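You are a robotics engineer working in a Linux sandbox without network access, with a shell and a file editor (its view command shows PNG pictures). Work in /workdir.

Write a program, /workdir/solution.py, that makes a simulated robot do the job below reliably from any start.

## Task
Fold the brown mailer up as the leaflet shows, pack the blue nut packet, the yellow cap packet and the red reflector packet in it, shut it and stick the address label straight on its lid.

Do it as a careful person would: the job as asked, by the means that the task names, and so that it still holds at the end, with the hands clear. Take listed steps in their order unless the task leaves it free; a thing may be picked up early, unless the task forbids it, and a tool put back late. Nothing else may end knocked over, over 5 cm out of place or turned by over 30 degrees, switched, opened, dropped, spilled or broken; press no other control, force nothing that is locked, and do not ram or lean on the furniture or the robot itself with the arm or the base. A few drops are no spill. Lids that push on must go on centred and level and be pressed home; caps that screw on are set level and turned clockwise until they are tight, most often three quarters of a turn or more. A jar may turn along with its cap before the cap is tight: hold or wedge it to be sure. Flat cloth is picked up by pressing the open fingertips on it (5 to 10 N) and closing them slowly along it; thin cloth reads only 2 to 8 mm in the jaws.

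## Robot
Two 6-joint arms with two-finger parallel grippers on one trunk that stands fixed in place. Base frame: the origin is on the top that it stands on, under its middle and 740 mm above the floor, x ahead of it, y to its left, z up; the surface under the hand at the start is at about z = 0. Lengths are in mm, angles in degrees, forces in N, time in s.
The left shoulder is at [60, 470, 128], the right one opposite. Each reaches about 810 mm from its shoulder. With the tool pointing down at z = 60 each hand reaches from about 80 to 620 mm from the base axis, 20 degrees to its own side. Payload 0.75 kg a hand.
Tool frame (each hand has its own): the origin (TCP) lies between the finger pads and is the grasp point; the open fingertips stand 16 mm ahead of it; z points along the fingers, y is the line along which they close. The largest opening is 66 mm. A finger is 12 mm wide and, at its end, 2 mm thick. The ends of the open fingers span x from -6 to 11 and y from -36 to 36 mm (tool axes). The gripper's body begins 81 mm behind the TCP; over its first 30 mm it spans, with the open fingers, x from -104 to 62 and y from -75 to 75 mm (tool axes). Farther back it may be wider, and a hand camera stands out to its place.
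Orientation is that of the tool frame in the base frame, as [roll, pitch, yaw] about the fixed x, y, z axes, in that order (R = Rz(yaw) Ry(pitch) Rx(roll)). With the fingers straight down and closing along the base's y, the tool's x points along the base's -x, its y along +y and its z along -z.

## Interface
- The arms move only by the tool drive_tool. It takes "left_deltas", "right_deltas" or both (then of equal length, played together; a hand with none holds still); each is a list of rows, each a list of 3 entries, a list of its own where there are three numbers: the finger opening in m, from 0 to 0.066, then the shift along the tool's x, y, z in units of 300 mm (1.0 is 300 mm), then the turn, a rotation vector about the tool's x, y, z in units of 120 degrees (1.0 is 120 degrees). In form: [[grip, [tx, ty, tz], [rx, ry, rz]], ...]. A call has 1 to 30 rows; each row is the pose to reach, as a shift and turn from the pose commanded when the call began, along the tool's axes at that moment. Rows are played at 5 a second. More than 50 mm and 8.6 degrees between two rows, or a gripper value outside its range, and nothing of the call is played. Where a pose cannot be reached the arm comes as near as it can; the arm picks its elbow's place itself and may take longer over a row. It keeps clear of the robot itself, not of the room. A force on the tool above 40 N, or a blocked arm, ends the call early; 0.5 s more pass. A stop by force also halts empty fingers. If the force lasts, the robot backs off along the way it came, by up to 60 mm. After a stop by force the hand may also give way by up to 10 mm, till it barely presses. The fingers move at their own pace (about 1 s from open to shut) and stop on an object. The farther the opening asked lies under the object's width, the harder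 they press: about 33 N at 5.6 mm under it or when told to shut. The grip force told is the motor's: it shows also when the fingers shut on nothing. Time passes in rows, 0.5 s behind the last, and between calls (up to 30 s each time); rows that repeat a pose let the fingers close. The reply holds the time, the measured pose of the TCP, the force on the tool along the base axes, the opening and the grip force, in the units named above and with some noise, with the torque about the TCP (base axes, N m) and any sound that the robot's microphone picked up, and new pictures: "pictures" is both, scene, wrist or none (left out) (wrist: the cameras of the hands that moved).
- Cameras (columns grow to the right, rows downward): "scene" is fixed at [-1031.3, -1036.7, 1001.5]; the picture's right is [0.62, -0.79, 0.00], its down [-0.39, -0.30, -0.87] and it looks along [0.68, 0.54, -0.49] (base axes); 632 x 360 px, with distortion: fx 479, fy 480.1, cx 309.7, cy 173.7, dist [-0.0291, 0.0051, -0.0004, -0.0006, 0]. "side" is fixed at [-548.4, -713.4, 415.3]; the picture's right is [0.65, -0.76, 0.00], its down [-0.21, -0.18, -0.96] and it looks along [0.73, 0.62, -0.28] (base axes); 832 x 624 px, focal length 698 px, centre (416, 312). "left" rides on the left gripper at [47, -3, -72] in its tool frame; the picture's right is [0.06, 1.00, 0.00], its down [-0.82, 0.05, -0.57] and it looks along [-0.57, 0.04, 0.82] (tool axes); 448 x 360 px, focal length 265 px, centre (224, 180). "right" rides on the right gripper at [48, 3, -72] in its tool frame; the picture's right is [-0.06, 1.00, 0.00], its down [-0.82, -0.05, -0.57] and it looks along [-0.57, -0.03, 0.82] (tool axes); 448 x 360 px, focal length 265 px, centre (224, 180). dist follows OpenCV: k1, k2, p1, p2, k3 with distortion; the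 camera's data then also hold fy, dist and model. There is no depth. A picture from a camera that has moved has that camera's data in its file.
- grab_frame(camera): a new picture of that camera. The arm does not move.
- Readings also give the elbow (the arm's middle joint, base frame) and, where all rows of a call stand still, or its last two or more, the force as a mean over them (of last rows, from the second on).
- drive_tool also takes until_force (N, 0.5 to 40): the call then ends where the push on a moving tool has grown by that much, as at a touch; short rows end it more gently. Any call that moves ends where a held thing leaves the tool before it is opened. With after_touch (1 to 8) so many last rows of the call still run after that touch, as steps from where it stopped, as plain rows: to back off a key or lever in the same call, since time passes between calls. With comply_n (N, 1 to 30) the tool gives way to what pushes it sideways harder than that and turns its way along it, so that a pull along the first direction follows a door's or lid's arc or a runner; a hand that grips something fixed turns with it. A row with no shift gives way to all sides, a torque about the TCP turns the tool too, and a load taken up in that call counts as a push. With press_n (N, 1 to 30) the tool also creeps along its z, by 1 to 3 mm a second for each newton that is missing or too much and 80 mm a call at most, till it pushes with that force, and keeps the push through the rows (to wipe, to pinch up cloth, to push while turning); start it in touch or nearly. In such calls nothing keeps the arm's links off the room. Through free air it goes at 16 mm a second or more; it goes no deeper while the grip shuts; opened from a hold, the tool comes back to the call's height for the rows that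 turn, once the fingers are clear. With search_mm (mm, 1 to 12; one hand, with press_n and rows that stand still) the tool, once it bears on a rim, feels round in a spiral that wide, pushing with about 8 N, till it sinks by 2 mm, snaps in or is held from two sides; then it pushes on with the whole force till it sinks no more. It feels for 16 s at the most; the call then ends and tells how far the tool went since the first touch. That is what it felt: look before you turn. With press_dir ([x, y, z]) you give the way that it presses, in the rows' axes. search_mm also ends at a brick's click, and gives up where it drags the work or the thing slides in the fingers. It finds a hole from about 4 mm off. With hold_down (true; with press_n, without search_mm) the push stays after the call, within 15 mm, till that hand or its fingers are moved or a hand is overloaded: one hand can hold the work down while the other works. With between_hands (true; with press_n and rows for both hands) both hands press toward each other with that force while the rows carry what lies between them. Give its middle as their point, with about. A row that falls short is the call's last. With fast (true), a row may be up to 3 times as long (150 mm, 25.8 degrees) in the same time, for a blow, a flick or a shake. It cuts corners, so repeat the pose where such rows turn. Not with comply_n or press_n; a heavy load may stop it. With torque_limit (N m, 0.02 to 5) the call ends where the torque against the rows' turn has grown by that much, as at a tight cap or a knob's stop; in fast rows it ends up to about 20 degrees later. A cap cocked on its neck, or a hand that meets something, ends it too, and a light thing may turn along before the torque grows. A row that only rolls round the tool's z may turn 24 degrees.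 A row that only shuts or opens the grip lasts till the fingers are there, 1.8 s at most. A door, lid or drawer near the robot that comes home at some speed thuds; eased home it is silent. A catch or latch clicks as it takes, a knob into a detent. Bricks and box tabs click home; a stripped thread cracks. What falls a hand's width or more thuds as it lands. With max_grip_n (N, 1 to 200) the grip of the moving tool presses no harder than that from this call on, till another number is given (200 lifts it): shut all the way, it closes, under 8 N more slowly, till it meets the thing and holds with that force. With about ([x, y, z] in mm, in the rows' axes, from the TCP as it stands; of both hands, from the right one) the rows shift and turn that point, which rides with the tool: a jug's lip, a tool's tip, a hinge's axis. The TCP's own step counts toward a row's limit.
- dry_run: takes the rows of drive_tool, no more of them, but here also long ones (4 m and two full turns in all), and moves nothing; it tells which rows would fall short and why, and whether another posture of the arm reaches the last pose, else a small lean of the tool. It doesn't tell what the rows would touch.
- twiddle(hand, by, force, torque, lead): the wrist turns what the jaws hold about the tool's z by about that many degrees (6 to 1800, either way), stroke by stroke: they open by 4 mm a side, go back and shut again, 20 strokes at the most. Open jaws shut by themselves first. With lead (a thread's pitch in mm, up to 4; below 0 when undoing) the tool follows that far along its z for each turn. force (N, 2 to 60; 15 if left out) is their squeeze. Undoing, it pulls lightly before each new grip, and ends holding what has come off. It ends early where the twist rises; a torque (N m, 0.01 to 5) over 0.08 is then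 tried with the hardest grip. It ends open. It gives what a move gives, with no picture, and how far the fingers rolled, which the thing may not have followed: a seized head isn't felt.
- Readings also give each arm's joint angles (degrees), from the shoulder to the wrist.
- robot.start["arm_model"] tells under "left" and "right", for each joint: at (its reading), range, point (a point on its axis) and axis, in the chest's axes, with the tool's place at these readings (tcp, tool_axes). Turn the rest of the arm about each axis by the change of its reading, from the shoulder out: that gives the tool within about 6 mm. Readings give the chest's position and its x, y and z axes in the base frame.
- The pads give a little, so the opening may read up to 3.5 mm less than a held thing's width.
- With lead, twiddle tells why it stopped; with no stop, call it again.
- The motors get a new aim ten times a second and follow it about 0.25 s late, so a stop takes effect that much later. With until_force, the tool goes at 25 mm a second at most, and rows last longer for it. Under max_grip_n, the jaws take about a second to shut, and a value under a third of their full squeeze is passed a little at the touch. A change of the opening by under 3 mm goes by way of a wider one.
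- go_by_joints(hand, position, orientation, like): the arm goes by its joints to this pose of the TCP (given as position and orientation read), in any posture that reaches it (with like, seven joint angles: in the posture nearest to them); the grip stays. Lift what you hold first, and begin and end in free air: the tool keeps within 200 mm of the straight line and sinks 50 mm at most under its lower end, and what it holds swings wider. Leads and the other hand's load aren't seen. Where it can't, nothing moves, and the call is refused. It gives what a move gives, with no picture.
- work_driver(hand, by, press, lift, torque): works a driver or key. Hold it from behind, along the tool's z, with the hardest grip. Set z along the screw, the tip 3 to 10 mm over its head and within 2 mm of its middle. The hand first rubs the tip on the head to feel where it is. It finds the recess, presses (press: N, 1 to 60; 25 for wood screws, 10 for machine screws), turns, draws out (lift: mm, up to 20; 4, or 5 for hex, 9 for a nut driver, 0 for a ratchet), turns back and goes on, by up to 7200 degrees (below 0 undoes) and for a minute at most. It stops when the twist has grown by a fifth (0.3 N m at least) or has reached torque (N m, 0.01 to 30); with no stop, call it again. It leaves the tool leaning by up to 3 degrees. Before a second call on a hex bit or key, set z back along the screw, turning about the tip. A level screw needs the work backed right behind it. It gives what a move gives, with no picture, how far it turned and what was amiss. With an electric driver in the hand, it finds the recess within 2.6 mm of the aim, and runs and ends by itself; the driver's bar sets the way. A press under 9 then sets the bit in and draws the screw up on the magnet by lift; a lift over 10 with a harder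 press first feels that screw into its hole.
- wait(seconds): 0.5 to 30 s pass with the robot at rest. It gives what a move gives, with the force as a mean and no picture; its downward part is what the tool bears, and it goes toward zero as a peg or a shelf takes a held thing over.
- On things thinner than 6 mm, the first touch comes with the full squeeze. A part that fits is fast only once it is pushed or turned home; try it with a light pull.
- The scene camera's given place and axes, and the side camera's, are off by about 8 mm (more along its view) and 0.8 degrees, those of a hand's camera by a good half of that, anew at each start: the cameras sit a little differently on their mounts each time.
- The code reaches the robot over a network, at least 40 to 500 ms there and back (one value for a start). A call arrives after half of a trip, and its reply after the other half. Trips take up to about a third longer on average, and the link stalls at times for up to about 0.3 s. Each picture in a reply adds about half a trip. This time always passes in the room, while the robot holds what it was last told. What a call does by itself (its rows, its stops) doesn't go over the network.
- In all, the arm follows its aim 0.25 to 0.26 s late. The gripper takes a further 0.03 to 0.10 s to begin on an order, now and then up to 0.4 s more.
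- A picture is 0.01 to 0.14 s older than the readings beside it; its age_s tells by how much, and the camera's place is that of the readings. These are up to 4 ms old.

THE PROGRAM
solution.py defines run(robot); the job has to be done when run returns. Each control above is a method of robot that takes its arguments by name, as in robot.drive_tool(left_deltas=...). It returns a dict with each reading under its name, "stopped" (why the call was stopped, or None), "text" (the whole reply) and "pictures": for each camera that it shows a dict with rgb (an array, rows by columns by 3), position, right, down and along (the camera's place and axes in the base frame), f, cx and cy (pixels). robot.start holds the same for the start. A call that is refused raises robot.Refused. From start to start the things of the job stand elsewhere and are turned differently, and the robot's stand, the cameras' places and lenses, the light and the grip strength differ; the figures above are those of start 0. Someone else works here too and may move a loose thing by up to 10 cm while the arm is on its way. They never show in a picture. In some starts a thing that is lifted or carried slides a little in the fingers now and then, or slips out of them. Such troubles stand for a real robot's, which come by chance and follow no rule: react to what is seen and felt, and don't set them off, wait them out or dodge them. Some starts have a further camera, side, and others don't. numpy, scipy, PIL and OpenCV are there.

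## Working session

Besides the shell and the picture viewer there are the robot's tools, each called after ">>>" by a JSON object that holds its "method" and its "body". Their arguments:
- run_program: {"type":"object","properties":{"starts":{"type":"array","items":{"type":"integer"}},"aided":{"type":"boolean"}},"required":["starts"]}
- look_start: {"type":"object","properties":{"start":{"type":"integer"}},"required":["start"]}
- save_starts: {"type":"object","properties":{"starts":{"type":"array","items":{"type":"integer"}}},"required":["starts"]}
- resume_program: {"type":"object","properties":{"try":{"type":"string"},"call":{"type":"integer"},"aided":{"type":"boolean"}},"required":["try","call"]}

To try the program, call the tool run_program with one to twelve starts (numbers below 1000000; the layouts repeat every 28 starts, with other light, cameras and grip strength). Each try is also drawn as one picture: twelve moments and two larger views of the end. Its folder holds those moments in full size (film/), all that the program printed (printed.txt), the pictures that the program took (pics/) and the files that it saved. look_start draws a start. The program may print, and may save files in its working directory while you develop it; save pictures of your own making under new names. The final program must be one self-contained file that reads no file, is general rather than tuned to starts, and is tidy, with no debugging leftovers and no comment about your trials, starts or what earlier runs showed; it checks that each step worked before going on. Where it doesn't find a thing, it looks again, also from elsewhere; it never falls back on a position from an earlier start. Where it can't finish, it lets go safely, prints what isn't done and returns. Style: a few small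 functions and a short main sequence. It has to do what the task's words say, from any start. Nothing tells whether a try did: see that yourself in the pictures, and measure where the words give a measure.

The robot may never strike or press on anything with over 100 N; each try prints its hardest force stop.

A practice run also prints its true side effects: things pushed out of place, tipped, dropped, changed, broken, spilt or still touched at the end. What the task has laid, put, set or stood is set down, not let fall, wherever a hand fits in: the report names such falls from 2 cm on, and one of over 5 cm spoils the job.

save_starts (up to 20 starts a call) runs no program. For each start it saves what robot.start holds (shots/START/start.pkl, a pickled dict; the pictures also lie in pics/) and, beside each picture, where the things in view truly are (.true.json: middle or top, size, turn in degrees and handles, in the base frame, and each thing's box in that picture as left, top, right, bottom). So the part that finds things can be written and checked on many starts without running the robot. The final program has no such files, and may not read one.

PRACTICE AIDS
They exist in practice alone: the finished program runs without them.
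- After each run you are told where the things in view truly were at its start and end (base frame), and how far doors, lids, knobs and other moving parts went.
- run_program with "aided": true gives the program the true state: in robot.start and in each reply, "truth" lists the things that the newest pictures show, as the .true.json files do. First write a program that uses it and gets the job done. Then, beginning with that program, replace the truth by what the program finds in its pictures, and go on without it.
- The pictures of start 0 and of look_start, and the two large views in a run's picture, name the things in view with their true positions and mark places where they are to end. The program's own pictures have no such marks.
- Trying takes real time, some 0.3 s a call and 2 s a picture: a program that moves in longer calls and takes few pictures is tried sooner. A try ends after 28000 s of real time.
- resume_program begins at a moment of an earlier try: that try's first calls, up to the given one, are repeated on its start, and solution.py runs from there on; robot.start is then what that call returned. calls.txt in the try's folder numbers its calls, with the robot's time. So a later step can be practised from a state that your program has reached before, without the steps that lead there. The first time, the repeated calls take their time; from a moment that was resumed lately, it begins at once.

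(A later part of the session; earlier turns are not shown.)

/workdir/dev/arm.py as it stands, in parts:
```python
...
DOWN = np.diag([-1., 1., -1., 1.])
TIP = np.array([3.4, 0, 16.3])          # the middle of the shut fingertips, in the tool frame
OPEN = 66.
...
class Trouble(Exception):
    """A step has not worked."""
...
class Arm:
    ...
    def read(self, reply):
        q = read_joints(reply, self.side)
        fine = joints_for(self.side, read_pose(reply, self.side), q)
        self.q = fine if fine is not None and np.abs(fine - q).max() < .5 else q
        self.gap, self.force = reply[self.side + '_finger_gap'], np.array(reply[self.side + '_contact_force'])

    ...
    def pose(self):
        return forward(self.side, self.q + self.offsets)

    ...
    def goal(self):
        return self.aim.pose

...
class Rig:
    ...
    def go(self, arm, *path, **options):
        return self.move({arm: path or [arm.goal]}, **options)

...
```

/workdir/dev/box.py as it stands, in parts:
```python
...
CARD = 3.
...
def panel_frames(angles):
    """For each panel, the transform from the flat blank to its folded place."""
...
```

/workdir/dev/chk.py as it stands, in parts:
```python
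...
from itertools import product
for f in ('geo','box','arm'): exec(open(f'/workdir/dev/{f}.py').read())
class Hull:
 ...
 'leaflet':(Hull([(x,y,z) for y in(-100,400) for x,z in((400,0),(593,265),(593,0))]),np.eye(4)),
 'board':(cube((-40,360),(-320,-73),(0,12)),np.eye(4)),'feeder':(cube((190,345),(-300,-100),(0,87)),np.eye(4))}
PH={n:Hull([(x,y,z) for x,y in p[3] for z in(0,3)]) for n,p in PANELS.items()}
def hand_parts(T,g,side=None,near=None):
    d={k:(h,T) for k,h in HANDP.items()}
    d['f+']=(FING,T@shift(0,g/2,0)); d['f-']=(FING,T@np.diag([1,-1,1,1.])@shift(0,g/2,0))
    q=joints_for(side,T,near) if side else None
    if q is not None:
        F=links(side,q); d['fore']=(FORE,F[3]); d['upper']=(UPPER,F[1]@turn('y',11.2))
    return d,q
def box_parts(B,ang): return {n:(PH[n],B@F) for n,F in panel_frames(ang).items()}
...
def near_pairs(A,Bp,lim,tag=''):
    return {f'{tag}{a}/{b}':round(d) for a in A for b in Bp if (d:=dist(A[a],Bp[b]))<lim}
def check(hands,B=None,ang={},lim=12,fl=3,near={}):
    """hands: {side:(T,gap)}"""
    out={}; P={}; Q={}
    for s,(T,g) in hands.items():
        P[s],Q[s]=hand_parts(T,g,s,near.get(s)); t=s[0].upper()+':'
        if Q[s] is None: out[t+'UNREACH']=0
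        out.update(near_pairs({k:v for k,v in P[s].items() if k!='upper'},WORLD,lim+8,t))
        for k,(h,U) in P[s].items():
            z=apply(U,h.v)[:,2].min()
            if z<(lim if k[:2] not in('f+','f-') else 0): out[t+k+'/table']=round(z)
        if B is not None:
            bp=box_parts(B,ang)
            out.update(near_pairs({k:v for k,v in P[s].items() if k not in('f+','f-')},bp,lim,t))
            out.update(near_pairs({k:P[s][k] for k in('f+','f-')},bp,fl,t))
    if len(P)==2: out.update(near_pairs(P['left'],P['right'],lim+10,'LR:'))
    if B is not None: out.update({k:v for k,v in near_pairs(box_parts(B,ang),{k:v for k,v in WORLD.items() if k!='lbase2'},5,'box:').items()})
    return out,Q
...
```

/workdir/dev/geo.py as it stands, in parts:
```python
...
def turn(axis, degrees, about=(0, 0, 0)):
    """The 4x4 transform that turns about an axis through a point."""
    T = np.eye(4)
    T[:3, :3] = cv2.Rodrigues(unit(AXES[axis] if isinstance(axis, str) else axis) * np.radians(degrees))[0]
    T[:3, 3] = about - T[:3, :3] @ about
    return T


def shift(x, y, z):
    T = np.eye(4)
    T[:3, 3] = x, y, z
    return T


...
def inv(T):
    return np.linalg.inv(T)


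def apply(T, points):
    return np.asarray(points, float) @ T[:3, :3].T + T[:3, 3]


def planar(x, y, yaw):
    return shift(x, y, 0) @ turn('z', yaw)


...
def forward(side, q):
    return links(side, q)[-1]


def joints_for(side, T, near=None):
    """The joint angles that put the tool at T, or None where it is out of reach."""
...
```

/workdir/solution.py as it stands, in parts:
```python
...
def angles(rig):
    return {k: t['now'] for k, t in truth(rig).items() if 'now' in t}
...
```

View /workdir/pics/m.png

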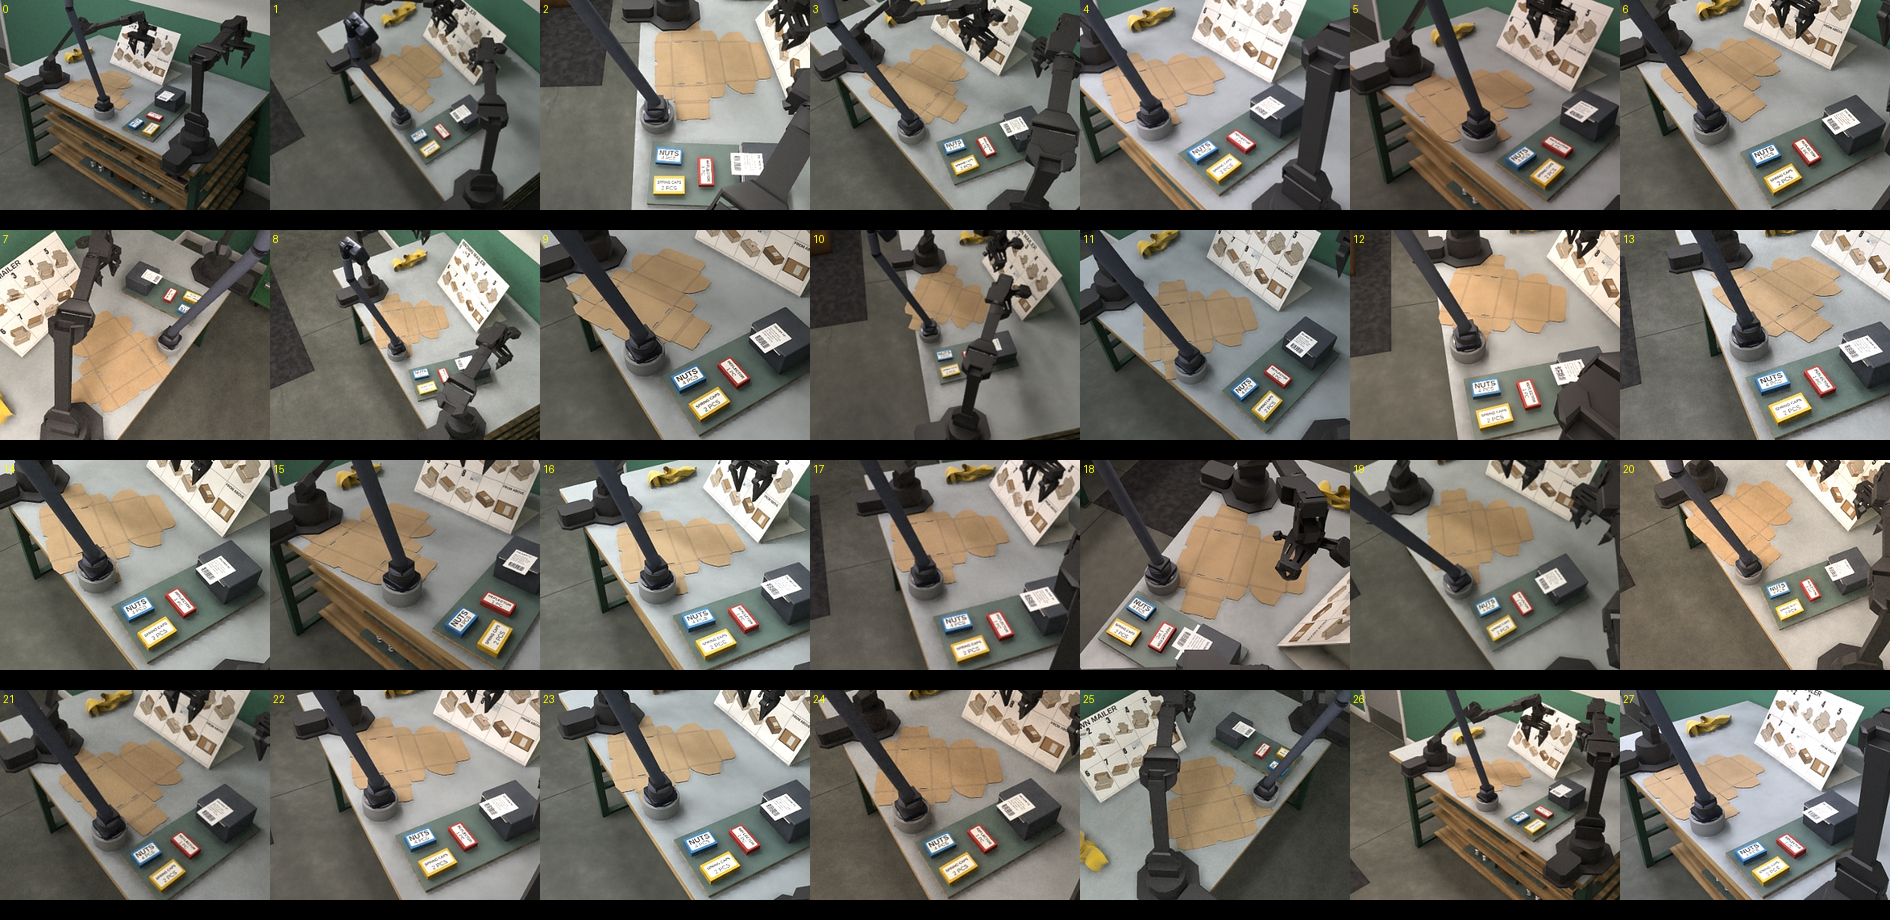

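```bash
cd /workdir; cat > dev/dbg.py <<'E'

np.set_printoptions(precision=1, suppress=True, linewidth=170)
OFFS = {0: ([0.35, -0.49, 0.27, -1.12, -0.09, 0.21], [0.65, 0.1, -0.46, -1.65, 0.35, -1.88])}
def truth(rig):
    return {t['name'].replace('brown mailer ', '').replace('brown mailer', 'base').replace('wall top', 'top').replace(' wall', '').replace('lid wing', 'wing').replace(' flap', ''): t for t in rig.reply['truth']}
def true_box(rig):
    m = truth(rig)['base']; return planar(m['centre'][0], m['centre'][1], (m['yaw'] + 90 + 90) % 180 - 90)
def true_angles(rig):
    return {k: t['now'] for k, t in truth(rig).items() if 'now' in t}
def show(rig, tag, *arms):
    if 'truth' not in rig.reply: return
    B = true_box(rig); s = f"{tag} t={rig.reply['clock']} box={B[0, 3]:.0f},{B[1, 3]:.0f},{truth(rig)['base']['yaw'] + 90:.0f},t{truth(rig)['base']['tilt']}"
    for a in arms:
        s += f" {a.side[0].upper()} tip={apply(inv(B) @ a.pose, TIP).round()} err={(a.pose[:3, 3] - a.goal[:3, 3]).round()} F={a.force.round()} g={a.gap}".replace('.]', ']').replace('. ', ' ').replace('  ', ' ')
    now = {k: round(v) for k, v in true_angles(rig).items()}; old = show.__dict__.setdefault('old', {})
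    print(s, ' '.join(f"{k.replace('left ', 'L').replace('right ', 'R').replace(' ', '')}={v}" for k, v in sorted(now.items()) if abs(v - old.get(k, 0)) > 1))
    old.update({k: v for k, v in now.items() if abs(v - old.get(k, 0)) > 1})
def begin(robot, n=0):
    rig = Rig(robot)
    for a, o in zip((rig.left, rig.right), OFFS[n]):
        a.offsets = np.array(o); a.aim = a.aim._replace(pose=a.pose)
    return rig, rig.left, rig.right
def look(rig, box, *arms):
    if 'truth' not in rig.reply: return
    box.pose = true_box(rig); box.angles.update(true_angles(rig))
def snap(rig):
    if 'truth' in rig.reply: rig.robot.grab_frame(camera='side')
E
cat > dev/ops.py <<'E'


# ---------------------------------------------------------------- ways to use a hand

UP = np.array([0, 0, 1.])
HOME = planar(70, 195, 15)
CLEAR = 270.


class Box:
    def __init__(self):
        self.pose, self.angles = np.eye(4), {}

    def frame(self, panel, **angles):
        return self.pose @ panel_frames({**self.angles, **{k.replace('_', ' '): v for k, v in angles.items()}})[panel]


def hand(point, heading, tilt, finger=0., roll=0):
    """Tool pose: the tip of a finger (y offset) at point; the fingers point toward heading and close along it."""
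    return shift(*point) @ turn('z', heading - 90) @ turn('x', tilt) @ turn('z', roll) @ DOWN @ shift(*-(TIP + (0, finger, 0)))


def back(T, mm):
    return T @ shift(0, 0, -mm)


def above(T, z):
    return shift(0, 0, z - T[2, 3]) @ T


def rest(angle):
    return max(.545 * (angle - 8), 0)


def steps(a, b, step):
    return np.linspace(a, b, int(np.ceil(abs(b - a) / step)) + 1)


def on_flap(angle, r, off=0.):
    """A point on the outer face of a flap, in its crease's frame (x along the flat flap)."""
    a = np.radians(angle)
    return r * np.cos(a) + off * np.sin(a), 0, CARD / 2 + r * np.sin(a) - off * np.cos(a)


def swing(arm, A, B):
    """The poses from A to B with all joints turning evenly."""
    a = joints_for(arm.side, A, arm.q)
    b = joints_for(arm.side, B)
    if a is None or b is None:
        raise Trouble(f'the {arm.side} hand cannot reach {B[:3, 3].round()}')
    return [forward(arm.side, q) for q in np.linspace(a, b, int(np.abs(b - a).max() / 6) + 2)[1:]]


def travel(rig, arm, *path, over=120., grip=None, **options):
    """Up to the height over, across, and down to the path's first pose."""
    A, B = (above(T, max(T[2, 3], over)) for T in (arm.goal, path[0]))
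    rig.go(arm, A, *swing(arm, A, B), *path, free=True, grip=grip, mm=45, degrees=8, **options)


def bear(rig, arm, want, tries=3):
    for _ in range(tries):
        if abs(want - arm.force[2]) < 3:
            return
        rig.go(arm, push=np.r_[arm.aim.push[:2], max(arm.aim.push[2] - (want - arm.force[2]) * .8, -want - 15)])


def hold_down(rig, arm, T, newtons=22, over=120.):
    travel(rig, arm, shift(0, 0, 25) @ T, over=over, grip=0)
    rig.go(arm, shift(0, 0, 6) @ T, mm=10, free=True)
    rig.go(arm, T, (T, -.7 * newtons * UP), mm=4)
    bear(rig, arm, newtons)


def let_up(rig, arm, mm=40):
    rig.go(arm, (arm.goal, 0 * UP), shift(0, 0, 5) @ arm.goal, shift(0, 0, mm) @ arm.goal)


def prise(rig, arm, crease, length, s, top=45):
    """Lifts a flat flap: one finger presses beside its crease, the other takes its edge, and the hand rolls."""
    def span(tilt, gap, z=2.5):
        return crease @ hand((-3.5, 0, z), 180, tilt, finger=s * gap / 2, roll=90 - 90 * s)
    gap = length + 3
    travel(rig, arm, span(2.6, OPEN, 20), grip=OPEN)
    rig.go(arm, span(2.6, OPEN, 8), mm=12, free=True)
    arm.bearing = 20 * s
    rig.go(arm, span(2.6, OPEN), (span(2.6, OPEN), -16 * UP), mm=3)
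    bear(rig, arm, 22)
    rig.go(arm, *[span(2.6, gap)] * 6, grip=length - 14, max_grip_n=8)
    bear(rig, arm, 22)
    for tilt in (-10, -22, -35, -top):
        rig.go(arm, span(tilt, gap), degrees=2)
        bear(rig, arm, 22, 1)
    show(rig, 'prised', arm)
    rig.go(arm, (span(-top / 2, gap), -10 * UP), degrees=3)
    rig.go(arm, (span(-top / 2, OPEN, 9), 0 * UP), *[span(-top / 2, OPEN, 9)] * 2, span(-top / 2, OPEN, 50), grip=OPEN, max_grip_n=200)
    arm.bearing = 0


def grasp_pose(point, inward, s):
    """The tool in a flat panel's plane, its fingertips at point."""
    return hand((*point, CARD / 2), inward, 90, roll=90 - 90 * s)


def carry(rig, box):
    L = rig.left
    prise(rig, L, box.pose @ planar(-56.5, 45, 180), 59, 1, 36)
    look(rig, box); show(rig, 'front prised')
    G = grasp_pose((-96, 45), 0, 1)
    T = box.frame('front', front=36) @ G
    travel(rig, L, back(T, 30), grip=44, over=90)
    rig.go(L, T, mm=8)
    rig.go(L, *[T] * 5, grip=0); show(rig, 'pinch', L)
    start = box.frame('front', front=42) @ G
    box.pose = HOME
    rig.go(L, shift(0, 0, 2) @ start, shift(0, 0, 2) @ box.frame('front', front=42) @ G, mm=8, degrees=2); show(rig, 'carried', L)
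    rig.go(L, *[box.frame('front', front=a) @ G for a in steps(42, 100, 5)], push=-3 * UP); show(rig, 'up', L)
    rig.go(L, *[box.frame('front', front=a) @ G for a in steps(100, rest(100), 7)], push=0 * UP)
    rig.go(L, *[L.goal] * 3, back(L.goal, 40), grip=25)
    box.angles['front'] = rest(100)
    look(rig, box); show(rig, 'released', L)


def flatten(rig, box, wall, y, tilts, roll, top=176):
    L = rig.left
    crease = box.pose @ planar(*((-56.5, y, 180) if wall == 'front' else (56.5, y, 0)))
    def at(angle, off=3.):
        return crease @ hand(on_flap(angle, 46, off), 180, np.interp(angle, (55, 110, 170), tilts), roll=roll)
    now = box.angles[wall]
    travel(rig, L, back(at(now - 8, 8), 50), grip=0, over=CLEAR)
    rig.go(L, at(now - 8, 8), free=True)
    for a, b in ((now, 100), (100, 130), (130, 160), (160, top)):
        rig.go(L, *[at(x) for x in steps(a, b, 5)], mm=8); show(rig, f'{wall} {b}', L)
    snap(rig)
    rig.go(L, *[at(x) for x in steps(top, 70, 8)], mm=12)
    rig.go(L, back(L.goal, 50))
    box.angles[wall] = rest(top)
    look(rig, box); show(rig, 'released', L)


def walls(rig, box):
    L, R = rig.left, rig.right
    prise(rig, L, box.pose @ planar(225, 0, 0), 52, -1)
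    box.angles['tuck'] = 22
    hold_down(rig, R, box.pose @ hand((0, -172, CARD), 90, 33), 25)
    look(rig, box); show(rig, 'tuck prised', R)
    G = grasp_pose((262, 0), 180, -1)
    T = box.frame('tuck', tuck=50) @ G
    travel(rig, L, back(T, 25), grip=56, over=90)
    rig.go(L, T, mm=8)
    rig.go(L, *[T] * 5, grip=0); show(rig, 'pinch', L)
    def at(a):
        return box.frame('tuck', back=a, lid=np.interp(a, (0, 60, 110), (0, 32, 42)), tuck=np.interp(a, (0, 40, 110), (50, 25, 0))) @ G
    for a, b in ((0, 30), (30, 70), (70, 110)):
        rig.go(L, *[at(x) for x in steps(a, b, 3)], mm=15); show(rig, f'lift {b}', L)
    snap(rig)
    rig.go(L, *[box.frame('tuck', back=a, lid=np.interp(a, (56, 110), (19, 42)), tuck=np.interp(a, (56, 110), (15, 0))) @ G for a in steps(110, 56, 5)])
    rig.go(L, *[L.goal] * 3, back(L.goal, 35), grip=25)
    box.angles.update(back=56, lid=19)
    look(rig, box); show(rig, 'released', L)
    flatten(rig, box, 'back', -60, (62, 32, 15), 180)
    flatten(rig, box, 'front', -45, (45, 40, 30), 0)
E
cat > dev/e9.py <<'E'

def run(robot, rig=None):
    rig, L, R = begin(robot) if rig is None else (rig, rig.left, rig.right)
    box = Box(); box.pose = planar(102, 191, 7); rig.box = box
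    look(rig, box)
    carry(rig, box)
    walls(rig, box)
E
cat > dev/mk.sh <<'E'
#!/bin/sh
cd /workdir; cat dev/geo.py dev/box.py dev/arm.py dev/dbg.py dev/ops.py "$@" > solution.py; python3 -m py_compile solution.py
E
cat > dev/dry.py <<'E'
"""Runs solution.py without physics; reports reach and collisions (hand-hand, hand-world) per call."""
import sys,pickle,inspect
sys.path.insert(0,'/workdir/dev'); sys.path.insert(0,'/workdir')
import numpy as np, chk, solution as S
class Fake(S.Rig):
    def play(s,tracks,pictures='none',**o):
        worst={}; qs={a.side:[] for a in tracks}
        for i in range(max(map(len,tracks.values()))):
            for a,t in tracks.items():
                aim=t[min(i,len(t)-1)]; q=S.joints_for(a.side,aim.pose,a.q)
                if q is None: worst[a.side+' UNREACH']=0
                else:
                    if np.abs(q-a.q).max()>25: worst[a.side+' JUMP']=int(np.abs(q-a.q).max())
                    a.q=q; qs[a.side].append(q)
                a.aim=aim; a.gap=max(aim.grip,3); a.force=-aim.push
            if i%2==0 or i==len(t)-1:
                out,_=chk.check({a.side:(a.goal,a.gap) for a in s.arms.values()},near={a.side:a.q for a in s.arms.values()})
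                if s.panels:
                    for a in tracks:
                        P=chk.hand_parts(a.goal,a.gap)[0]; out.update(chk.near_pairs(P,chk.box_parts(s.box.pose,s.box.angles),6,a.side[0].upper()+':'))
                for k,v in out.items(): worst[k]=min(v,worst.get(k,99))
        s.rows+=i+3.5; s.calls+=1
        fr=[f for f in inspect.stack() if f.filename.endswith('solution.py') and f.function not in('go','move','run')]
        for side,q in qs.items():
            if q:
                q=np.array(q)
                if np.abs(q[:,4]).min()<18 or np.abs(q[:,[3,5]]).max()>160 or q[:,4].max()>118 or q[:,2].min()<38 or q[:,2].max()>168: worst[side[0]+'q']=f'{q.min(0).round()}..{q.max(0).round()}'.replace('.]',']').replace('. ',' ')
        if worst and worst!=s.last: print('<'.join(f'{f.function}:{f.lineno}' for f in fr[:2]),worst)
        s.last=worst
    panels=False; rows=0; calls=0; last=None
    def move(s,paths,grip=None,push=None,mm=30,degrees=6,free=False,**o):
        s.panels=free and any(f.function=='travel' for f in inspect.stack()[:4]); return super().move(paths,grip,push,mm,degrees,False,**o)
    def wait(s,t): pass
class Rb: start=pickle.load(open('/workdir/shots/0/start.pkl','rb'))
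Rb.start.pop('truth',None)
rig=Fake(Rb)
S.run(Rb,rig); print('calls',rig.calls,'sim s',rig.rows*.2)
E
sh dev/mk.sh dev/e9.py && time python3 dev/dry.py
```

```text
travel:410<prise:436 {'lq': '[-103  -15   33    0   50  -63]..[-64  39 137   3 110 -21]'}
prise:439<carry:459 {'L:f-/table': -1}
prise:441<carry:459 {'L:f-/table': 0}
travel:410<prise:436 {'L:bracket/bar': 13}
prise:439<walls:495 {'L:f+/table': -1}
travel:410<hold_down:421 {'R:rail/feeder': 16}
hold_down:422<walls:497 {'R:rail/feeder': 15}
hold_down:423<walls:497 {'R:rail/feeder': 14}
bear:417<hold_down:424 {'R:rail/feeder': 15}
travel:410<walls:501 {'R:rail/feeder': 15, 'L:rail/leaflet': 5}
walls:503 {'L:rail/leaflet': 6, 'R:rail/feeder': 15}
walls:507 {'R:rail/feeder': 15}
travel:410<flatten:482 {'R:rail/feeder': 15, 'lq': '[-63 -15  84 -52  95  12]..[-36  30 102   0 119  55]'}
flatten:483<walls:513 {'R:rail/feeder': 15, 'L:rail/table': 12}
flatten:485<walls:513 {'R:rail/feeder': 15}
flatten:485<walls:513 {'R:rail/feeder': 15, 'LR:bracket/rail': 16}
flatten:485<walls:513 {'R:rail/feeder': 15, 'LR:bracket/rail': -5}
flatten:485<walls:513 {'R:rail/feeder': 15, 'LR:bracket/rail': -8}
flatten:488<walls:513 {'R:rail/feeder': 15}
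travel:410<flatten:482 {'R:rail/feeder': 15, 'L:rail/bar': 13, 'L:motor/bar': -13, 'L:bracket/bar': -20, 'L:fore/bar': 11, 'lq': '[-123    9   62  -47   95  -53]..[-40  31 104  36 126  45]'}
flatten:483<walls:514 {'L:bracket/block': -3, 'L:bracket/bar': 3, 'R:rail/feeder': 15}
flatten:485<walls:514 {'L:bracket/block': -6, 'L:bracket/bar': -15, 'R:rail/feeder': 15}
flatten:485<walls:514 {'L:bracket/block': -6, 'L:bracket/bar': -14, 'R:rail/feeder': 15}
flatten:485<walls:514 {'L:bracket/block': -9, 'L:bracket/bar': -13, 'R:rail/feeder': 15, 'LR:bracket/rail': 17}
flatten:485<walls:514 {'L:bracket/block': -5, 'L:bracket/bar': 1, 'R:rail/feeder': 15, 'LR:bracket/rail': 16}
flatten:487<walls:514 {'L:bracket/block': -8, 'L:bracket/bar': -15, 'R:rail/feeder': 15, 'LR:bracket/rail': 16}
flatten:488<walls:514 {'L:bracket/block': 13, 'L:bracket/bar': -12, 'R:rail/feeder': 15}
calls 57 sim s 125.5
real	0m3.350s
user	0m3.051s
sys	0m0.178s
```

```bash
cd /workdir; sed -i "s/flatten(rig, box, 'back', -60, (62, 32, 15), 180)/flatten(rig, box, 'back', -30, (60, 32, 15), 180)/; s/flatten(rig, box, 'front', -45, (45, 40, 30), 0)/flatten(rig, box, 'front', 5, (42, 35, 25), 0)/" dev/ops.py; sed -i "s/'feeder':(cube((190,345),(-300,-100),(0,87))/'feeder':(cube((185,345),(-300,-105),(0,87))/; s/WORLD,lim+8,t/WORLD,lim+2,t/" dev/chk.py; sh dev/mk.sh dev/e9.py && python3 dev/dry.py
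```

```text
travel:410<prise:436 {'lq': '[-103  -15   33    0   50  -63]..[-64  39 137   3 110 -21]'}
prise:439<carry:459 {'L:f-/table': -1}
prise:441<carry:459 {'L:f-/table': 0}
travel:410<prise:436 {'L:bracket/bar': 13}
prise:439<walls:495 {'L:f+/table': -1}
travel:410<walls:501 {'L:rail/leaflet': 5}
walls:503 {'L:rail/leaflet': 6}
travel:410<flatten:482 {'lq': '[-63 -15  90 -48  93  12]..[-34  26 108   0 119  57]'}
flatten:485<walls:513 {'LR:bracket/rail': 17}
flatten:485<walls:513 {'LR:bracket/rail': 16}
travel:410<flatten:482 {'L:motor/bar': 13, 'L:bracket/bar': -2, 'lq': '[-127    3   74  -44   93  -58]..[-38  23 110  30 124  48]'}
calls 57 sim s 123.7
```

>>> {"method": "run_program", "body": {"starts": [0], "aided": true}}

```text
start 0: the program crashed; ended at 49 s after 22 calls; force stops 0; side effects: none; picture: runs/024_start0/film.png
truly, at the start (base frame, mm): brown mailer middle [102.0, 191.0, 2.0], turned -83.0 degrees; blue nut packet middle [17.0, -185.0, 20.0], turned 3.0 degrees; brown mailer inside top [106.0, 192.0, 3.0], turned -83.0 degrees; yellow cap packet middle [28.0, -265.0, 20.0], turned 7.0 degrees; red reflector packet middle [120.0, -217.0, 20.0], turned -83.0 degrees; address label middle [217.0, -209.0, 87.0], turned -85.0 degrees; brown mailer right lid wing middle [284.0, 103.0, 2.0], turned to 0.0 degrees (shut 90.0, open 0.0); brown mailer right back ear middle [200.0, 82.0, 2.0], turned to 0.0 degrees (shut 90.0, open 0.0); brown mailer right inner wall middle [124.0, -1.0, 2.0], turned to 0.0 degrees (shut 90.0, open 0.0); label feeder middle [260.0, -206.0, 49.0], turned -85.0 degrees; brown mailer right wall top middle [120.0, 31.0, 2.0], turned to 0.0 degrees (shut 90.0, open 0.0); brown mailer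 right outer wall middle [116.0, 64.0, 2.0], turned to -0.0 degrees (shut 90.0, open 0.0); brown mailer lid middle [271.0, 211.0, 2.0], turned to -0.0 degrees (shut 90.0, open 0.0); mailer leaflet middle [520.0, 153.0, 133.0], turned -94.0 degrees; brown mailer back wall middle [187.0, 201.0, 2.0], turned to -0.0 degrees (shut 90.0, open 0.0); brown mailer tuck flap middle [351.0, 220.0, 2.0], turned to -0.0 degrees (shut 90.0, open 0.0)
truly, at the end (base frame, mm): brown mailer middle [101.0, 191.0, 2.0], turned -83.0 degrees; blue nut packet middle [17.0, -185.0, 20.0], turned 3.0 degrees; brown mailer inside top [105.0, 191.0, 3.0], turned -83.0 degrees; yellow cap packet middle [28.0, -265.0, 20.0], turned 7.0 degrees; red reflector packet middle [120.0, -217.0, 20.0], turned -83.0 degrees; address label middle [217.0, -209.0, 87.0], turned -85.0 degrees; brown mailer front wall middle [16.0, 181.0, 2.0], turned to 0.1 degrees (shut 90.0, open 0.0); brown mailer left front ear middle [3.0, 300.0, 2.0], turned to 0.0 degrees (shut 90.0, open 0.0); brown mailer left outer wall middle [87.0, 318.0, 2.0], turned to 0.1 degrees (shut 90.0, open 0.0); brown mailer left wall top middle [83.0, 351.0, 2.0], turned to -0.0 degrees (shut 90.0, open 0.0); brown mailer right outer wall middle [116.0, 64.0, 2.0], turned to 0.0 degrees (shut 90.0, open 0.0); brown mailer left inner wall middle [79.0, 383.0, 2.0], turned to -0.0 degrees (shut 90.0, open 0.0); brown mailer back wall middle [187.0, 201.0, 2.0], turned to -0.0 degrees (shut 90.0, open 0.0); brown mailer right wall top middle [119.0, 31.0, 2.0], turned to 0.0 degrees (shut 90.0, open 0.0); brown mailer left back ear middle [172.0, 320.0, 2.0], turned to 0.0 degrees (shut 90.0, open 0.0); brown mailer right inner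 wall middle [123.0, -1.0, 2.0], turned to 0.0 degrees (shut 90.0, open 0.0)
truly, parts that move: brown mailer right lid wing turns from 90 (shut) to 0 (open) degrees: 0 at the start, 0 to 0 on the way, 0 at the end; brown mailer right back ear turns from 90 (shut) to 0 (open) degrees: 0 at the start, 0 to 0 on the way, 0 at the end; brown mailer right inner wall turns from 90 (shut) to 0 (open) degrees: 0 at the start, 0 to 0 on the way, 0 at the end; brown mailer right wall top turns from 90 (shut) to 0 (open) degrees: 0 at the start, 0 to 0 on the way, 0 at the end; brown mailer right outer wall turns from 90 (shut) to 0 (open) degrees: -0 at the start, -0 to 0.1 on the way, 0 at the end; brown mailer lid turns from 90 (shut) to 0 (open) degrees: -0 at the start, -0 to -0 on the way, -0 at the end; brown mailer back wall turns from 90 (shut) to 0 (open) degrees: -0 at the start, -0 to -0 on the way, -0 at the end; brown mailer tuck flap turns from 90 (shut) to 0 (open) degrees: -0 at the start, -0 to -0 on the way, -0 at the end
prised t=23.5 box=98,193,6,t0 L tip=[-72 47 15] err=[ 2 5 -5] F=[-1 2 16] g=43.7 
front prised t=28.1 box=101,191,7,t0 
pinch t=36.1 box=101,191,7,t0 L tip=[-87 45 24] err=[ 1 0 -1] F=[-1 0 2] g=0.0 
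carried t=38.8 box=101,191,7,t0 L tip=[-122  39  30] err=[-0 -1 0] F=[2 1 1] g=0.0 
up t=42.2 box=101,191,7,t0 L tip=[-85 46 39] err=[ 0 1 -1] F=[-0 -4 0] g=0.0 
released t=48.8 box=101,191,7,t0 L tip=[-144  37  62] err=[-1 -0 -1] F=[-0 -0 -2] g=25.0 
Traceback (most recent call last):
  File "solution.py", line 521, in run
    walls(rig, box)
    ~~~~~^^^^^^^^^^
  File "solution.py", line 495, in walls
    prise(rig, L, box.pose @ planar(225, 0, 0), 52, -1)
    ~~~~~^^^^^^^^^^^^^^^^^^^^^^^^^^^^^^^^^^^^^^^^^^^^^^
  File "solution.py", line 436, in prise
    travel(rig, arm, span(2.6, OPEN, 20), grip=OPEN)
    ~~~~~~^^^^^^^^^^^^^^^^^^^^^^^^^^^^^^^^^^^^^^^^^^
  File "solution.py", line 410, in travel
    rig.go(arm, A, *swing(arm, A, B), *path, free=True, grip=grip, mm=45, degrees=8, **options)
    ~~~~~~^^^^^^^^^^^^^^^^^^^^^^^^^^^^^^^^^^^^^^^^^^^^^^^^^^^^^^^^^^^^^^^^^^^^^^^^^^^^^^^^^^^^^
  File "solution.py", line 322, in go
    return self.move({arm: path or [arm.goal]}, **options)
           ~~~~~~~~~^^^^^^^^^^^^^^^^^^^^^^^^^^^^^^^^^^^^^^
  File "solution.py", line 315, in move
    stopped = self.play({arm: arm.track(path, grip, push, mm, degrees) for arm, path in paths.items()}, **options)
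  File "solution.py", line 292, in play
    stopped = self.take(self.robot.drive_tool(pictures=pictures if last else 'none', **rows, **options))['stopped']
                        ~~~~~~~~~~~~~~~~~~~~~^^^^^^^^^^^^^^^^^^^^^^^^^^^^^^^^^^^^^^^^^^^^^^^^^^^^^^^^^^
Refused: row 20 steps farther than a row can; nothing moved
```

```bash
cd /workdir; cat > dev/e10.py <<'E'

def run(robot):
    rig, L, R = begin(robot)
    box = Box(); look(rig, box)
    arm, s, length = L, 1, 59
    def span(tilt, gap, z=2.5, x=-3.5):
        return crease @ hand((x, 0, z), 180, tilt, finger=s * gap / 2, roll=90 - 90 * s)
    def state():
        C = inv(crease) @ arm.pose
        f, r = (apply(C, TIP + (0, k * s * arm.gap / 2, 0)) for k in (1, -1))
        F = crease[:3, :3].T @ arm.force; M = crease[:3, :3].T @ rig.reply['left_torque']
        return f"f=({f[0]:.1f},{f[2]:.1f}) r=({r[0]:.1f},{r[2]:.1f}) Fx={F[0]:.0f} Fz={F[2]:.0f} M={M[1]:.2f} g={arm.gap} gf={rig.reply['left_gripper_force']} a={true_angles(rig).get('front')} B={inv(crease) @ true_box(rig) @ (-56.5, 45, 0, 1)}"
    crease = box.pose @ planar(-56.5, 45, 180)
    travel(rig, arm, span(4, OPEN, 20), grip=OPEN, pictures='wrist')
    print(state())
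    rig.go(arm, span(4, OPEN, 8), mm=12, free=True); print(state())
    mid = lambda t: crease @ hand((29.5, 0, 1.2), 180, t, roll=90 - 90 * s)
    rig.go(arm, mid(5), (mid(5), -16 * UP), mm=3); bear(rig, arm, 22)
    for t in (5, 4.5, 4, 3.5, 3, 2.5, 2, 1.5, 1, .5, 1, 1.5, 2, 2.5, 3, 3.5, 4, 4.5):
        rig.go(arm, mid(t), mid(t), mid(t)); print(t, state())
    let_up(rig, arm, 15)
    for tilt, force in ((2.6, 8), (3.2, 8), (2., 8), (2.6, 5), (3.2, 5), (2.6, 12)):
        look(rig, box); crease = box.pose @ planar(-56.5, 45, 180); gap = length + 3
        rig.go(arm, span(tilt, OPEN, 15), grip=OPEN, max_grip_n=200)
        rig.go(arm, span(tilt, OPEN, 8), mm=12, free=True)
        arm.bearing = 20 * s
        rig.go(arm, span(tilt, OPEN), (span(tilt, OPEN), -16 * UP), mm=3)
        bear(rig, arm, 22); print(tilt, force, '\n down', state())
        rig.go(arm, *[span(tilt, gap)] * 6, grip=length - 14, max_grip_n=force); print(' shut', state())
        bear(rig, arm, 22)
        rig.go(arm, span(-7, gap), degrees=2); print(' roll', state())
        rig.go(arm, span(0, gap), degrees=3)
        rig.go(arm, (span(0, OPEN, 4), -4 * UP), (span(0, OPEN, 9), 0 * UP), *[span(0, OPEN, 9)] * 2, grip=OPEN, max_grip_n=200)
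        arm.bearing = 0
E
sh dev/mk.sh dev/e10.py
```

```text
(no output)
```

>>> {"method": "run_program", "body": {"starts": [0], "aided": true}}

```text
start 0: the program ran to its end; ended at 123 s after 74 calls; force stops 0; side effects: none; picture: runs/025_start0/film.png
truly, at the start (base frame, mm): brown mailer middle [102.0, 191.0, 2.0], turned -83.0 degrees; blue nut packet middle [17.0, -185.0, 20.0], turned 3.0 degrees; brown mailer inside top [106.0, 192.0, 3.0], turned -83.0 degrees; yellow cap packet middle [28.0, -265.0, 20.0], turned 7.0 degrees; red reflector packet middle [120.0, -217.0, 20.0], turned -83.0 degrees; address label middle [217.0, -209.0, 87.0], turned -85.0 degrees; brown mailer right lid wing middle [284.0, 103.0, 2.0], turned to 0.0 degrees (shut 90.0, open 0.0); brown mailer right back ear middle [200.0, 82.0, 2.0], turned to 0.0 degrees (shut 90.0, open 0.0); brown mailer right inner wall middle [124.0, -1.0, 2.0], turned to 0.0 degrees (shut 90.0, open 0.0); label feeder middle [260.0, -206.0, 49.0], turned -85.0 degrees; brown mailer right wall top middle [120.0, 31.0, 2.0], turned to 0.0 degrees (shut 90.0, open 0.0); brown mailer right outer wall middle [116.0, 64.0, 2.0], turned to -0.0 degrees (shut 90.0, open 0.0); brown mailer lid middle [271.0, 211.0, 2.0], turned to -0.0 degrees (shut 90.0, open 0.0); mailer leaflet middle [520.0, 153.0, 133.0], turned -94.0 degrees; brown mailer back wall middle [187.0, 201.0, 2.0], turned to -0.0 degrees (shut 90.0, open 0.0); brown mailer tuck flap middle [351.0, 220.0, 2.0], turned to -0.0 degrees (shut 90.0, open 0.0)
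truly, at the end (base frame, mm): brown mailer middle [103.0, 192.0, 2.0], turned -84.0 degrees; blue nut packet middle [17.0, -185.0, 20.0], turned 3.0 degrees; brown mailer inside top [106.0, 193.0, 3.0], turned -84.0 degrees; yellow cap packet middle [28.0, -265.0, 20.0], turned 7.0 degrees; red reflector packet middle [120.0, -217.0, 20.0], turned -83.0 degrees; address label middle [217.0, -209.0, 87.0], turned -85.0 degrees; brown mailer front wall middle [17.0, 183.0, 2.0], turned to 0.9 degrees (shut 90.0, open 0.0); brown mailer left front ear middle [5.0, 302.0, 2.0], turned to 0.0 degrees (shut 90.0, open 0.0); brown mailer left outer wall middle [88.0, 320.0, 2.0], turned to 0.0 degrees (shut 90.0, open 0.0); brown mailer left wall top middle [85.0, 352.0, 2.0], turned to -0.0 degrees (shut 90.0, open 0.0); brown mailer right front ear middle [32.0, 64.0, 2.0], turned to -0.0 degrees (shut 90.0, open 0.0); brown mailer left inner wall middle [81.0, 384.0, 2.0], turned to -0.0 degrees (shut 90.0, open 0.0); brown mailer back wall middle [188.0, 202.0, 2.0], turned to -0.0 degrees (shut 90.0, open 0.0); brown mailer left back ear middle [173.0, 321.0, 2.0], turned to 0.0 degrees (shut 90.0, open 0.0); brown mailer right outer wall middle [117.0, 65.0, 2.0], turned to 0.1 degrees (shut 90.0, open 0.0); brown mailer right wall top middle [121.0, 33.0, 2.0], turned to -0.0 degrees (shut 90.0, open 0.0)
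truly, parts that move: brown mailer right lid wing turns from 90 (shut) to 0 (open) degrees: 0 at the start, 0 to 0 on the way, 0 at the end; brown mailer right back ear turns from 90 (shut) to 0 (open) degrees: 0 at the start, 0 to 0 on the way, 0 at the end; brown mailer right inner wall turns from 90 (shut) to 0 (open) degrees: 0 at the start, 0 to 0 on the way, 0 at the end; brown mailer right wall top turns from 90 (shut) to 0 (open) degrees: 0 at the start, 0 to 0 on the way, -0 at the end; brown mailer right outer wall turns from 90 (shut) to 0 (open) degrees: -0 at the start, -0 to 0.1 on the way, 0.1 at the end; brown mailer lid turns from 90 (shut) to 0 (open) degrees: -0 at the start, -0 to -0 on the way, -0 at the end; brown mailer back wall turns from 90 (shut) to 0 (open) degrees: -0 at the start, -0 to -0 on the way, -0 at the end; brown mailer tuck flap turns from 90 (shut) to 0 (open) degrees: -0 at the start, -0 to -0 on the way, -0 at the end
.]
0.5 f=(-4.1,1.9) r=(61.9,1.0) Fx=2 Fz=14 M=0.56 g=66.0 gf=0.1 a=0.0 B=[-0. -0.  0.  1.]
1 f=(-4.1,2.0) r=(61.7,0.8) Fx=1 Fz=13 M=0.39 g=65.8 gf=0.1 a=0.0 B=[-0. -0.  0.  1.]
1.5 f=(-4.1,1.9) r=(61.8,0.0) Fx=1 Fz=14 M=0.43 g=66.0 gf=0.0 a=0.0 B=[-0. -0.  0.  1.]
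2 f=(-4.1,1.9) r=(61.8,-0.5) Fx=1 Fz=14 M=0.46 g=66.0 gf=0.0 a=0.0 B=[-0. -0.  0.  1.]
2.5 f=(-3.9,1.7) r=(62.0,-1.5) Fx=1 Fz=15 M=0.42 g=66.0 gf=0.0 a=0.0 B=[-0. -0.  0.  1.]
3 f=(-3.9,1.8) r=(62.0,-1.6) Fx=-2 Fz=14 M=-0.37 g=66.0 gf=0.0 a=0.0 B=[-0. -0.  0.  1.]
3.5 f=(-3.7,2.3) r=(62.0,-1.6) Fx=-2 Fz=15 M=-0.57 g=65.8 gf=0.0 a=0.0 B=[-0. -0.  0.  1.]
4 f=(-3.7,2.8) r=(62.0,-1.7) Fx=-1 Fz=14 M=-0.52 g=65.8 gf=0.0 a=0.0 B=[-0. -0.  0.  1.]
4.5 f=(-3.6,3.3) r=(62.1,-1.6) Fx=-3 Fz=16 M=-0.62 g=65.8 gf=0.2 a=0.0 B=[-0. -0.  0.  1.]
2.6 8 
 down f=(-4.0,1.6) r=(61.9,-1.3) Fx=1 Fz=23 M=0.80 g=66.0 gf=0.0 a=0.0 B=[-0. -0.  0.  1.]
 shut f=(-3.8,1.7) r=(59.1,-1.1) Fx=2 Fz=19 M=0.64 g=62.9 gf=8.7 a=0.1 B=[-0. -0.  0.  1.]
 roll f=(-4.0,2.0) r=(58.1,9.3) Fx=2 Fz=14 M=0.59 g=62.6 gf=6.9 a=10.2 B=[-0. -0.  0.  1.]
3.2 8 
 down f=(-3.1,1.9) r=(62.2,-1.6) Fx=-2 Fz=19 M=-0.58 g=65.3 gf=0.1 a=1.1 B=[-0. -0.  0.  1.]
 shut f=(-1.6,1.6) r=(59.5,-1.5) Fx=2 Fz=16 M=0.55 g=61.2 gf=8.9 a=1.1 B=[ 1.  -0.1  0.   1. ]
 roll f=(-1.6,2.1) r=(58.6,9.6) Fx=3 Fz=16 M=0.63 g=60.7 gf=7.9 a=11.8 B=[ 1.  -0.1  0.   1. ]
2.0 8 
 down f=(-4.2,1.7) r=(61.8,-0.7) Fx=0 Fz=21 M=0.76 g=66.0 gf=0.1 a=0.8 B=[-0. -0.  0.  1.]
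 shut f=(-4.0,1.8) r=(58.6,-0.3) Fx=2 Fz=18 M=0.68 g=62.6 gf=7.1 a=1.0 B=[-0. -0.  0.  1.]
 roll f=(-4.1,1.9) r=(57.9,9.3) Fx=1 Fz=16 M=0.70 g=62.4 gf=6.2 a=10.5 B=[-0.8 -1.   0.   1. ]
2.6 5 
 down f=(-3.9,2.0) r=(61.9,-1.1) Fx=-1 Fz=20 M=0.74 g=65.8 gf=1.0 a=1.0 B=[-0.  0.  0.  1.]
 shut f=(-3.9,1.9) r=(58.9,-1.0) Fx=1 Fz=20 M=0.74 g=62.9 gf=6.9 a=1.1 B=[-0.  0.  0.  1.]
 roll f=(-3.6,2.0) r=(58.5,9.4) Fx=2 Fz=15 M=0.70 g=62.6 gf=5.8 a=11.3 B=[-0.  0.  0.  1.]
3.2 5 
 down f=(-2.5,1.9) r=(62.9,-1.6) Fx=-2 Fz=23 M=-0.69 g=65.5 gf=0.0 a=0.9 B=[-0.  0.  0.  1.]
 shut f=(-1.1,1.7) r=(59.8,-1.4) Fx=4 Fz=20 M=0.68 g=61.0 gf=6.3 a=0.9 B=[1.8 0.9 0.  1. ]
 roll f=(-1.0,1.9) r=(59.3,9.3) Fx=1 Fz=14 M=0.62 g=60.7 gf=5.7 a=11.4 B=[1.8 0.9 0.  1. ]
2.6 12 
 down f=(-4.1,2.0) r=(61.8,-1.1) Fx=-1 Fz=19 M=0.72 g=66.0 gf=0.1 a=0.9 B=[-0.  0.  0.  1.]
 shut f=(-4.4,1.7) r=(58.5,-1.2) Fx=1 Fz=19 M=0.62 g=62.9 gf=9.7 a=1.0 B=[-0.  0.  0.  1.]
 roll f=(-3.8,2.0) r=(58.1,9.5) Fx=2 Fz=16 M=0.72 g=62.4 gf=9.9 a=11.3 B=[-0.  0.  0.  1.]
```

```bash
cd /workdir; cat runs/025_start0/printed.txt | head -24 | cut -c1-110
```

```text
f=(-5.0,22.8) r=(60.8,17.5) Fx=1 Fz=1 M=-0.01 g=66.0 gf=0.0 a=0.0 B=[-0. -0.  0.  1.]
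f=(-4.8,9.3) r=(61.0,4.2) Fx=0 Fz=2 M=0.05 g=66.0 gf=0.1 a=0.0 B=[-0. -0.  0.  1.]
5 f=(-3.3,4.2) r=(62.0,-1.4) Fx=-2 Fz=24 M=-0.66 g=65.5 gf=0.1 a=0.0 B=[-0. -0.  0.  1.]
4.5 f=(-3.7,3.4) r=(62.0,-1.4) Fx=-1 Fz=15 M=-0.43 g=65.8 gf=0.0 a=0.0 B=[-0. -0.  0.  1.]
4 f=(-3.9,2.9) r=(61.8,-1.4) Fx=0 Fz=12 M=-0.39 g=65.8 gf=0.1 a=0.0 B=[-0. -0.  0.  1.]
3.5 f=(-4.1,2.4) r=(61.8,-1.4) Fx=1 Fz=8 M=-0.20 g=66.0 gf=0.1 a=0.0 B=[-0. -0.  0.  1.]
3 f=(-4.0,1.8) r=(61.9,-1.6) Fx=1 Fz=7 M=-0.15 g=66.0 gf=0.0 a=0.0 B=[-0. -0.  0.  1.]
2.5 f=(-4.2,1.7) r=(61.7,-1.2) Fx=2 Fz=12 M=0.47 g=66.0 gf=0.1 a=0.0 B=[-0. -0.  0.  1.]
2 f=(-4.1,1.8) r=(61.8,-1.1) Fx=2 Fz=12 M=0.50 g=66.0 gf=0.1 a=0.0 B=[-0. -0.  0.  1.]
1.5 f=(-4.1,2.0) r=(61.9,0.2) Fx=1 Fz=13 M=0.48 g=66.0 gf=0.0 a=0.0 B=[-0. -0.  0.  1.]
1 f=(-4.1,2.0) r=(61.8,0.8) Fx=2 Fz=15 M=0.57 g=66.0 gf=0.0 a=0.0 B=[-0. -0.  0.  1.]
0.5 f=(-4.1,1.9) r=(61.9,1.0) Fx=2 Fz=14 M=0.56 g=66.0 gf=0.1 a=0.0 B=[-0. -0.  0.  1.]
1 f=(-4.1,2.0) r=(61.7,0.8) Fx=1 Fz=13 M=0.39 g=65.8 gf=0.1 a=0.0 B=[-0. -0.  0.  1.]
1.5 f=(-4.1,1.9) r=(61.8,0.0) Fx=1 Fz=14 M=0.43 g=66.0 gf=0.0 a=0.0 B=[-0. -0.  0.  1.]
2 f=(-4.1,1.9) r=(61.8,-0.5) Fx=1 Fz=14 M=0.46 g=66.0 gf=0.0 a=0.0 B=[-0. -0.  0.  1.]
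2.5 f=(-3.9,1.7) r=(62.0,-1.5) Fx=1 Fz=15 M=0.42 g=66.0 gf=0.0 a=0.0 B=[-0. -0.  0.  1.]
3 f=(-3.9,1.8) r=(62.0,-1.6) Fx=-2 Fz=14 M=-0.37 g=66.0 gf=0.0 a=0.0 B=[-0. -0.  0.  1.]
3.5 f=(-3.7,2.3) r=(62.0,-1.6) Fx=-2 Fz=15 M=-0.57 g=65.8 gf=0.0 a=0.0 B=[-0. -0.  0.  1.]
4 f=(-3.7,2.8) r=(62.0,-1.7) Fx=-1 Fz=14 M=-0.52 g=65.8 gf=0.0 a=0.0 B=[-0. -0.  0.  1.]
4.5 f=(-3.6,3.3) r=(62.1,-1.6) Fx=-3 Fz=16 M=-0.62 g=65.8 gf=0.2 a=0.0 B=[-0. -0.  0.  1.]
2.6 8 
 down f=(-4.0,1.6) r=(61.9,-1.3) Fx=1 Fz=23 M=0.80 g=66.0 gf=0.0 a=0.0 B=[-0. -0.  0.  1.]
 shut f=(-3.8,1.7) r=(59.1,-1.1) Fx=2 Fz=19 M=0.64 g=62.9 gf=8.7 a=0.1 B=[-0. -0.  0.  1.]
 roll f=(-4.0,2.0) r=(58.1,9.3) Fx=2 Fz=14 M=0.59 g=62.6 gf=6.9 a=10.2 B=[-0. -0.  0.  1.]
```

```bash
cd /workdir; python3 - <<'E'
s=open('dev/ops.py').read()
a=s.index('def prise('); b=s.index('def grasp_pose')
s=s[:a]+'''def try_prise(rig, arm, crease, length, s, top):
    """Lifts a flat flap: one finger presses beside its crease, the other takes its edge, and the hand rolls."""
    def span(tilt, gap, z=2.5):
        return crease @ hand((-3.5, 0, z), 180, tilt, finger=s * gap / 2, roll=90 - 90 * s)
    gap, tilt = length + 3, 2.8
    travel(rig, arm, span(tilt, length + 7, 20), grip=length + 7, over=40 if np.linalg.norm((arm.goal - crease)[:2, 3]) < 60 else 120)
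    rig.go(arm, span(tilt, length + 7, 8), mm=12, free=True); spanstate(rig, arm, crease, s, 'hover')
    arm.bearing = 20 * s
    rig.go(arm, span(tilt, length + 7), (span(tilt, length + 7), -16 * UP), mm=3)
    bear(rig, arm, 22); spanstate(rig, arm, crease, s, 'down')
    rig.go(arm, *[span(tilt, gap)] * 6, grip=length - 14, max_grip_n=8)
    bear(rig, arm, 22); spanstate(rig, arm, crease, s, 'shut')
    for goal in (-10, -22, -35, -top):
        if arm.gap < length - 4:
            break
        tilt = goal
        rig.go(arm, span(tilt, gap), degrees=2); spanstate(rig, arm, crease, s, 'roll')
        bear(rig, arm, 22, 1)
    held = arm.gap >= length - 4
    rig.go(arm, (span(tilt / 2, gap), -10 * UP), degrees=3)
    rig.go(arm, (span(tilt / 2, OPEN, 9), 0 * UP), *[span(tilt / 2, OPEN, 9)] * 2, span(tilt / 2, OPEN, 50), grip=OPEN, max_grip_n=200)
    arm.bearing = 0
    return held


def prise(rig, box, arm, crease, length, s, top=45):
    for _ in range(4):
        held = try_prise(rig, arm, box.pose @ crease, length, s, top)
        look(rig, box)
        if held:
            return
    raise Trouble('a flap would not lift')


'''+s[b:]
s=s.replace("prise(rig, L, box.pose @ planar(","prise(rig, box, L, planar(").replace("mm=45, degrees=8","mm=42, degrees=7")
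open('dev/ops.py','w').write(s)
open('dev/dbg.py','a').write('''
VERBOSE = True
def spanstate(rig, arm, crease, s, tag):
    if 'truth' not in rig.reply or not VERBOSE: return
    C = inv(crease) @ arm.pose
    f, r = (apply(C, TIP + (0, k * s * arm.gap / 2, 0)) for k in (1, -1))
    F = crease[:3, :3].T @ arm.force; M = crease[:3, :3].T @ rig.reply[arm.side + '_torque']
    print(f" {tag} f=({f[0]:.1f},{f[2]:.1f}) r=({r[0]:.1f},{r[2]:.1f}) F={F[0]:.0f},{F[2]:.0f} M={M[1]:.2f} g={arm.gap}")
''')
E
sh dev/mk.sh dev/e9.py
```

```text
(no output)
```

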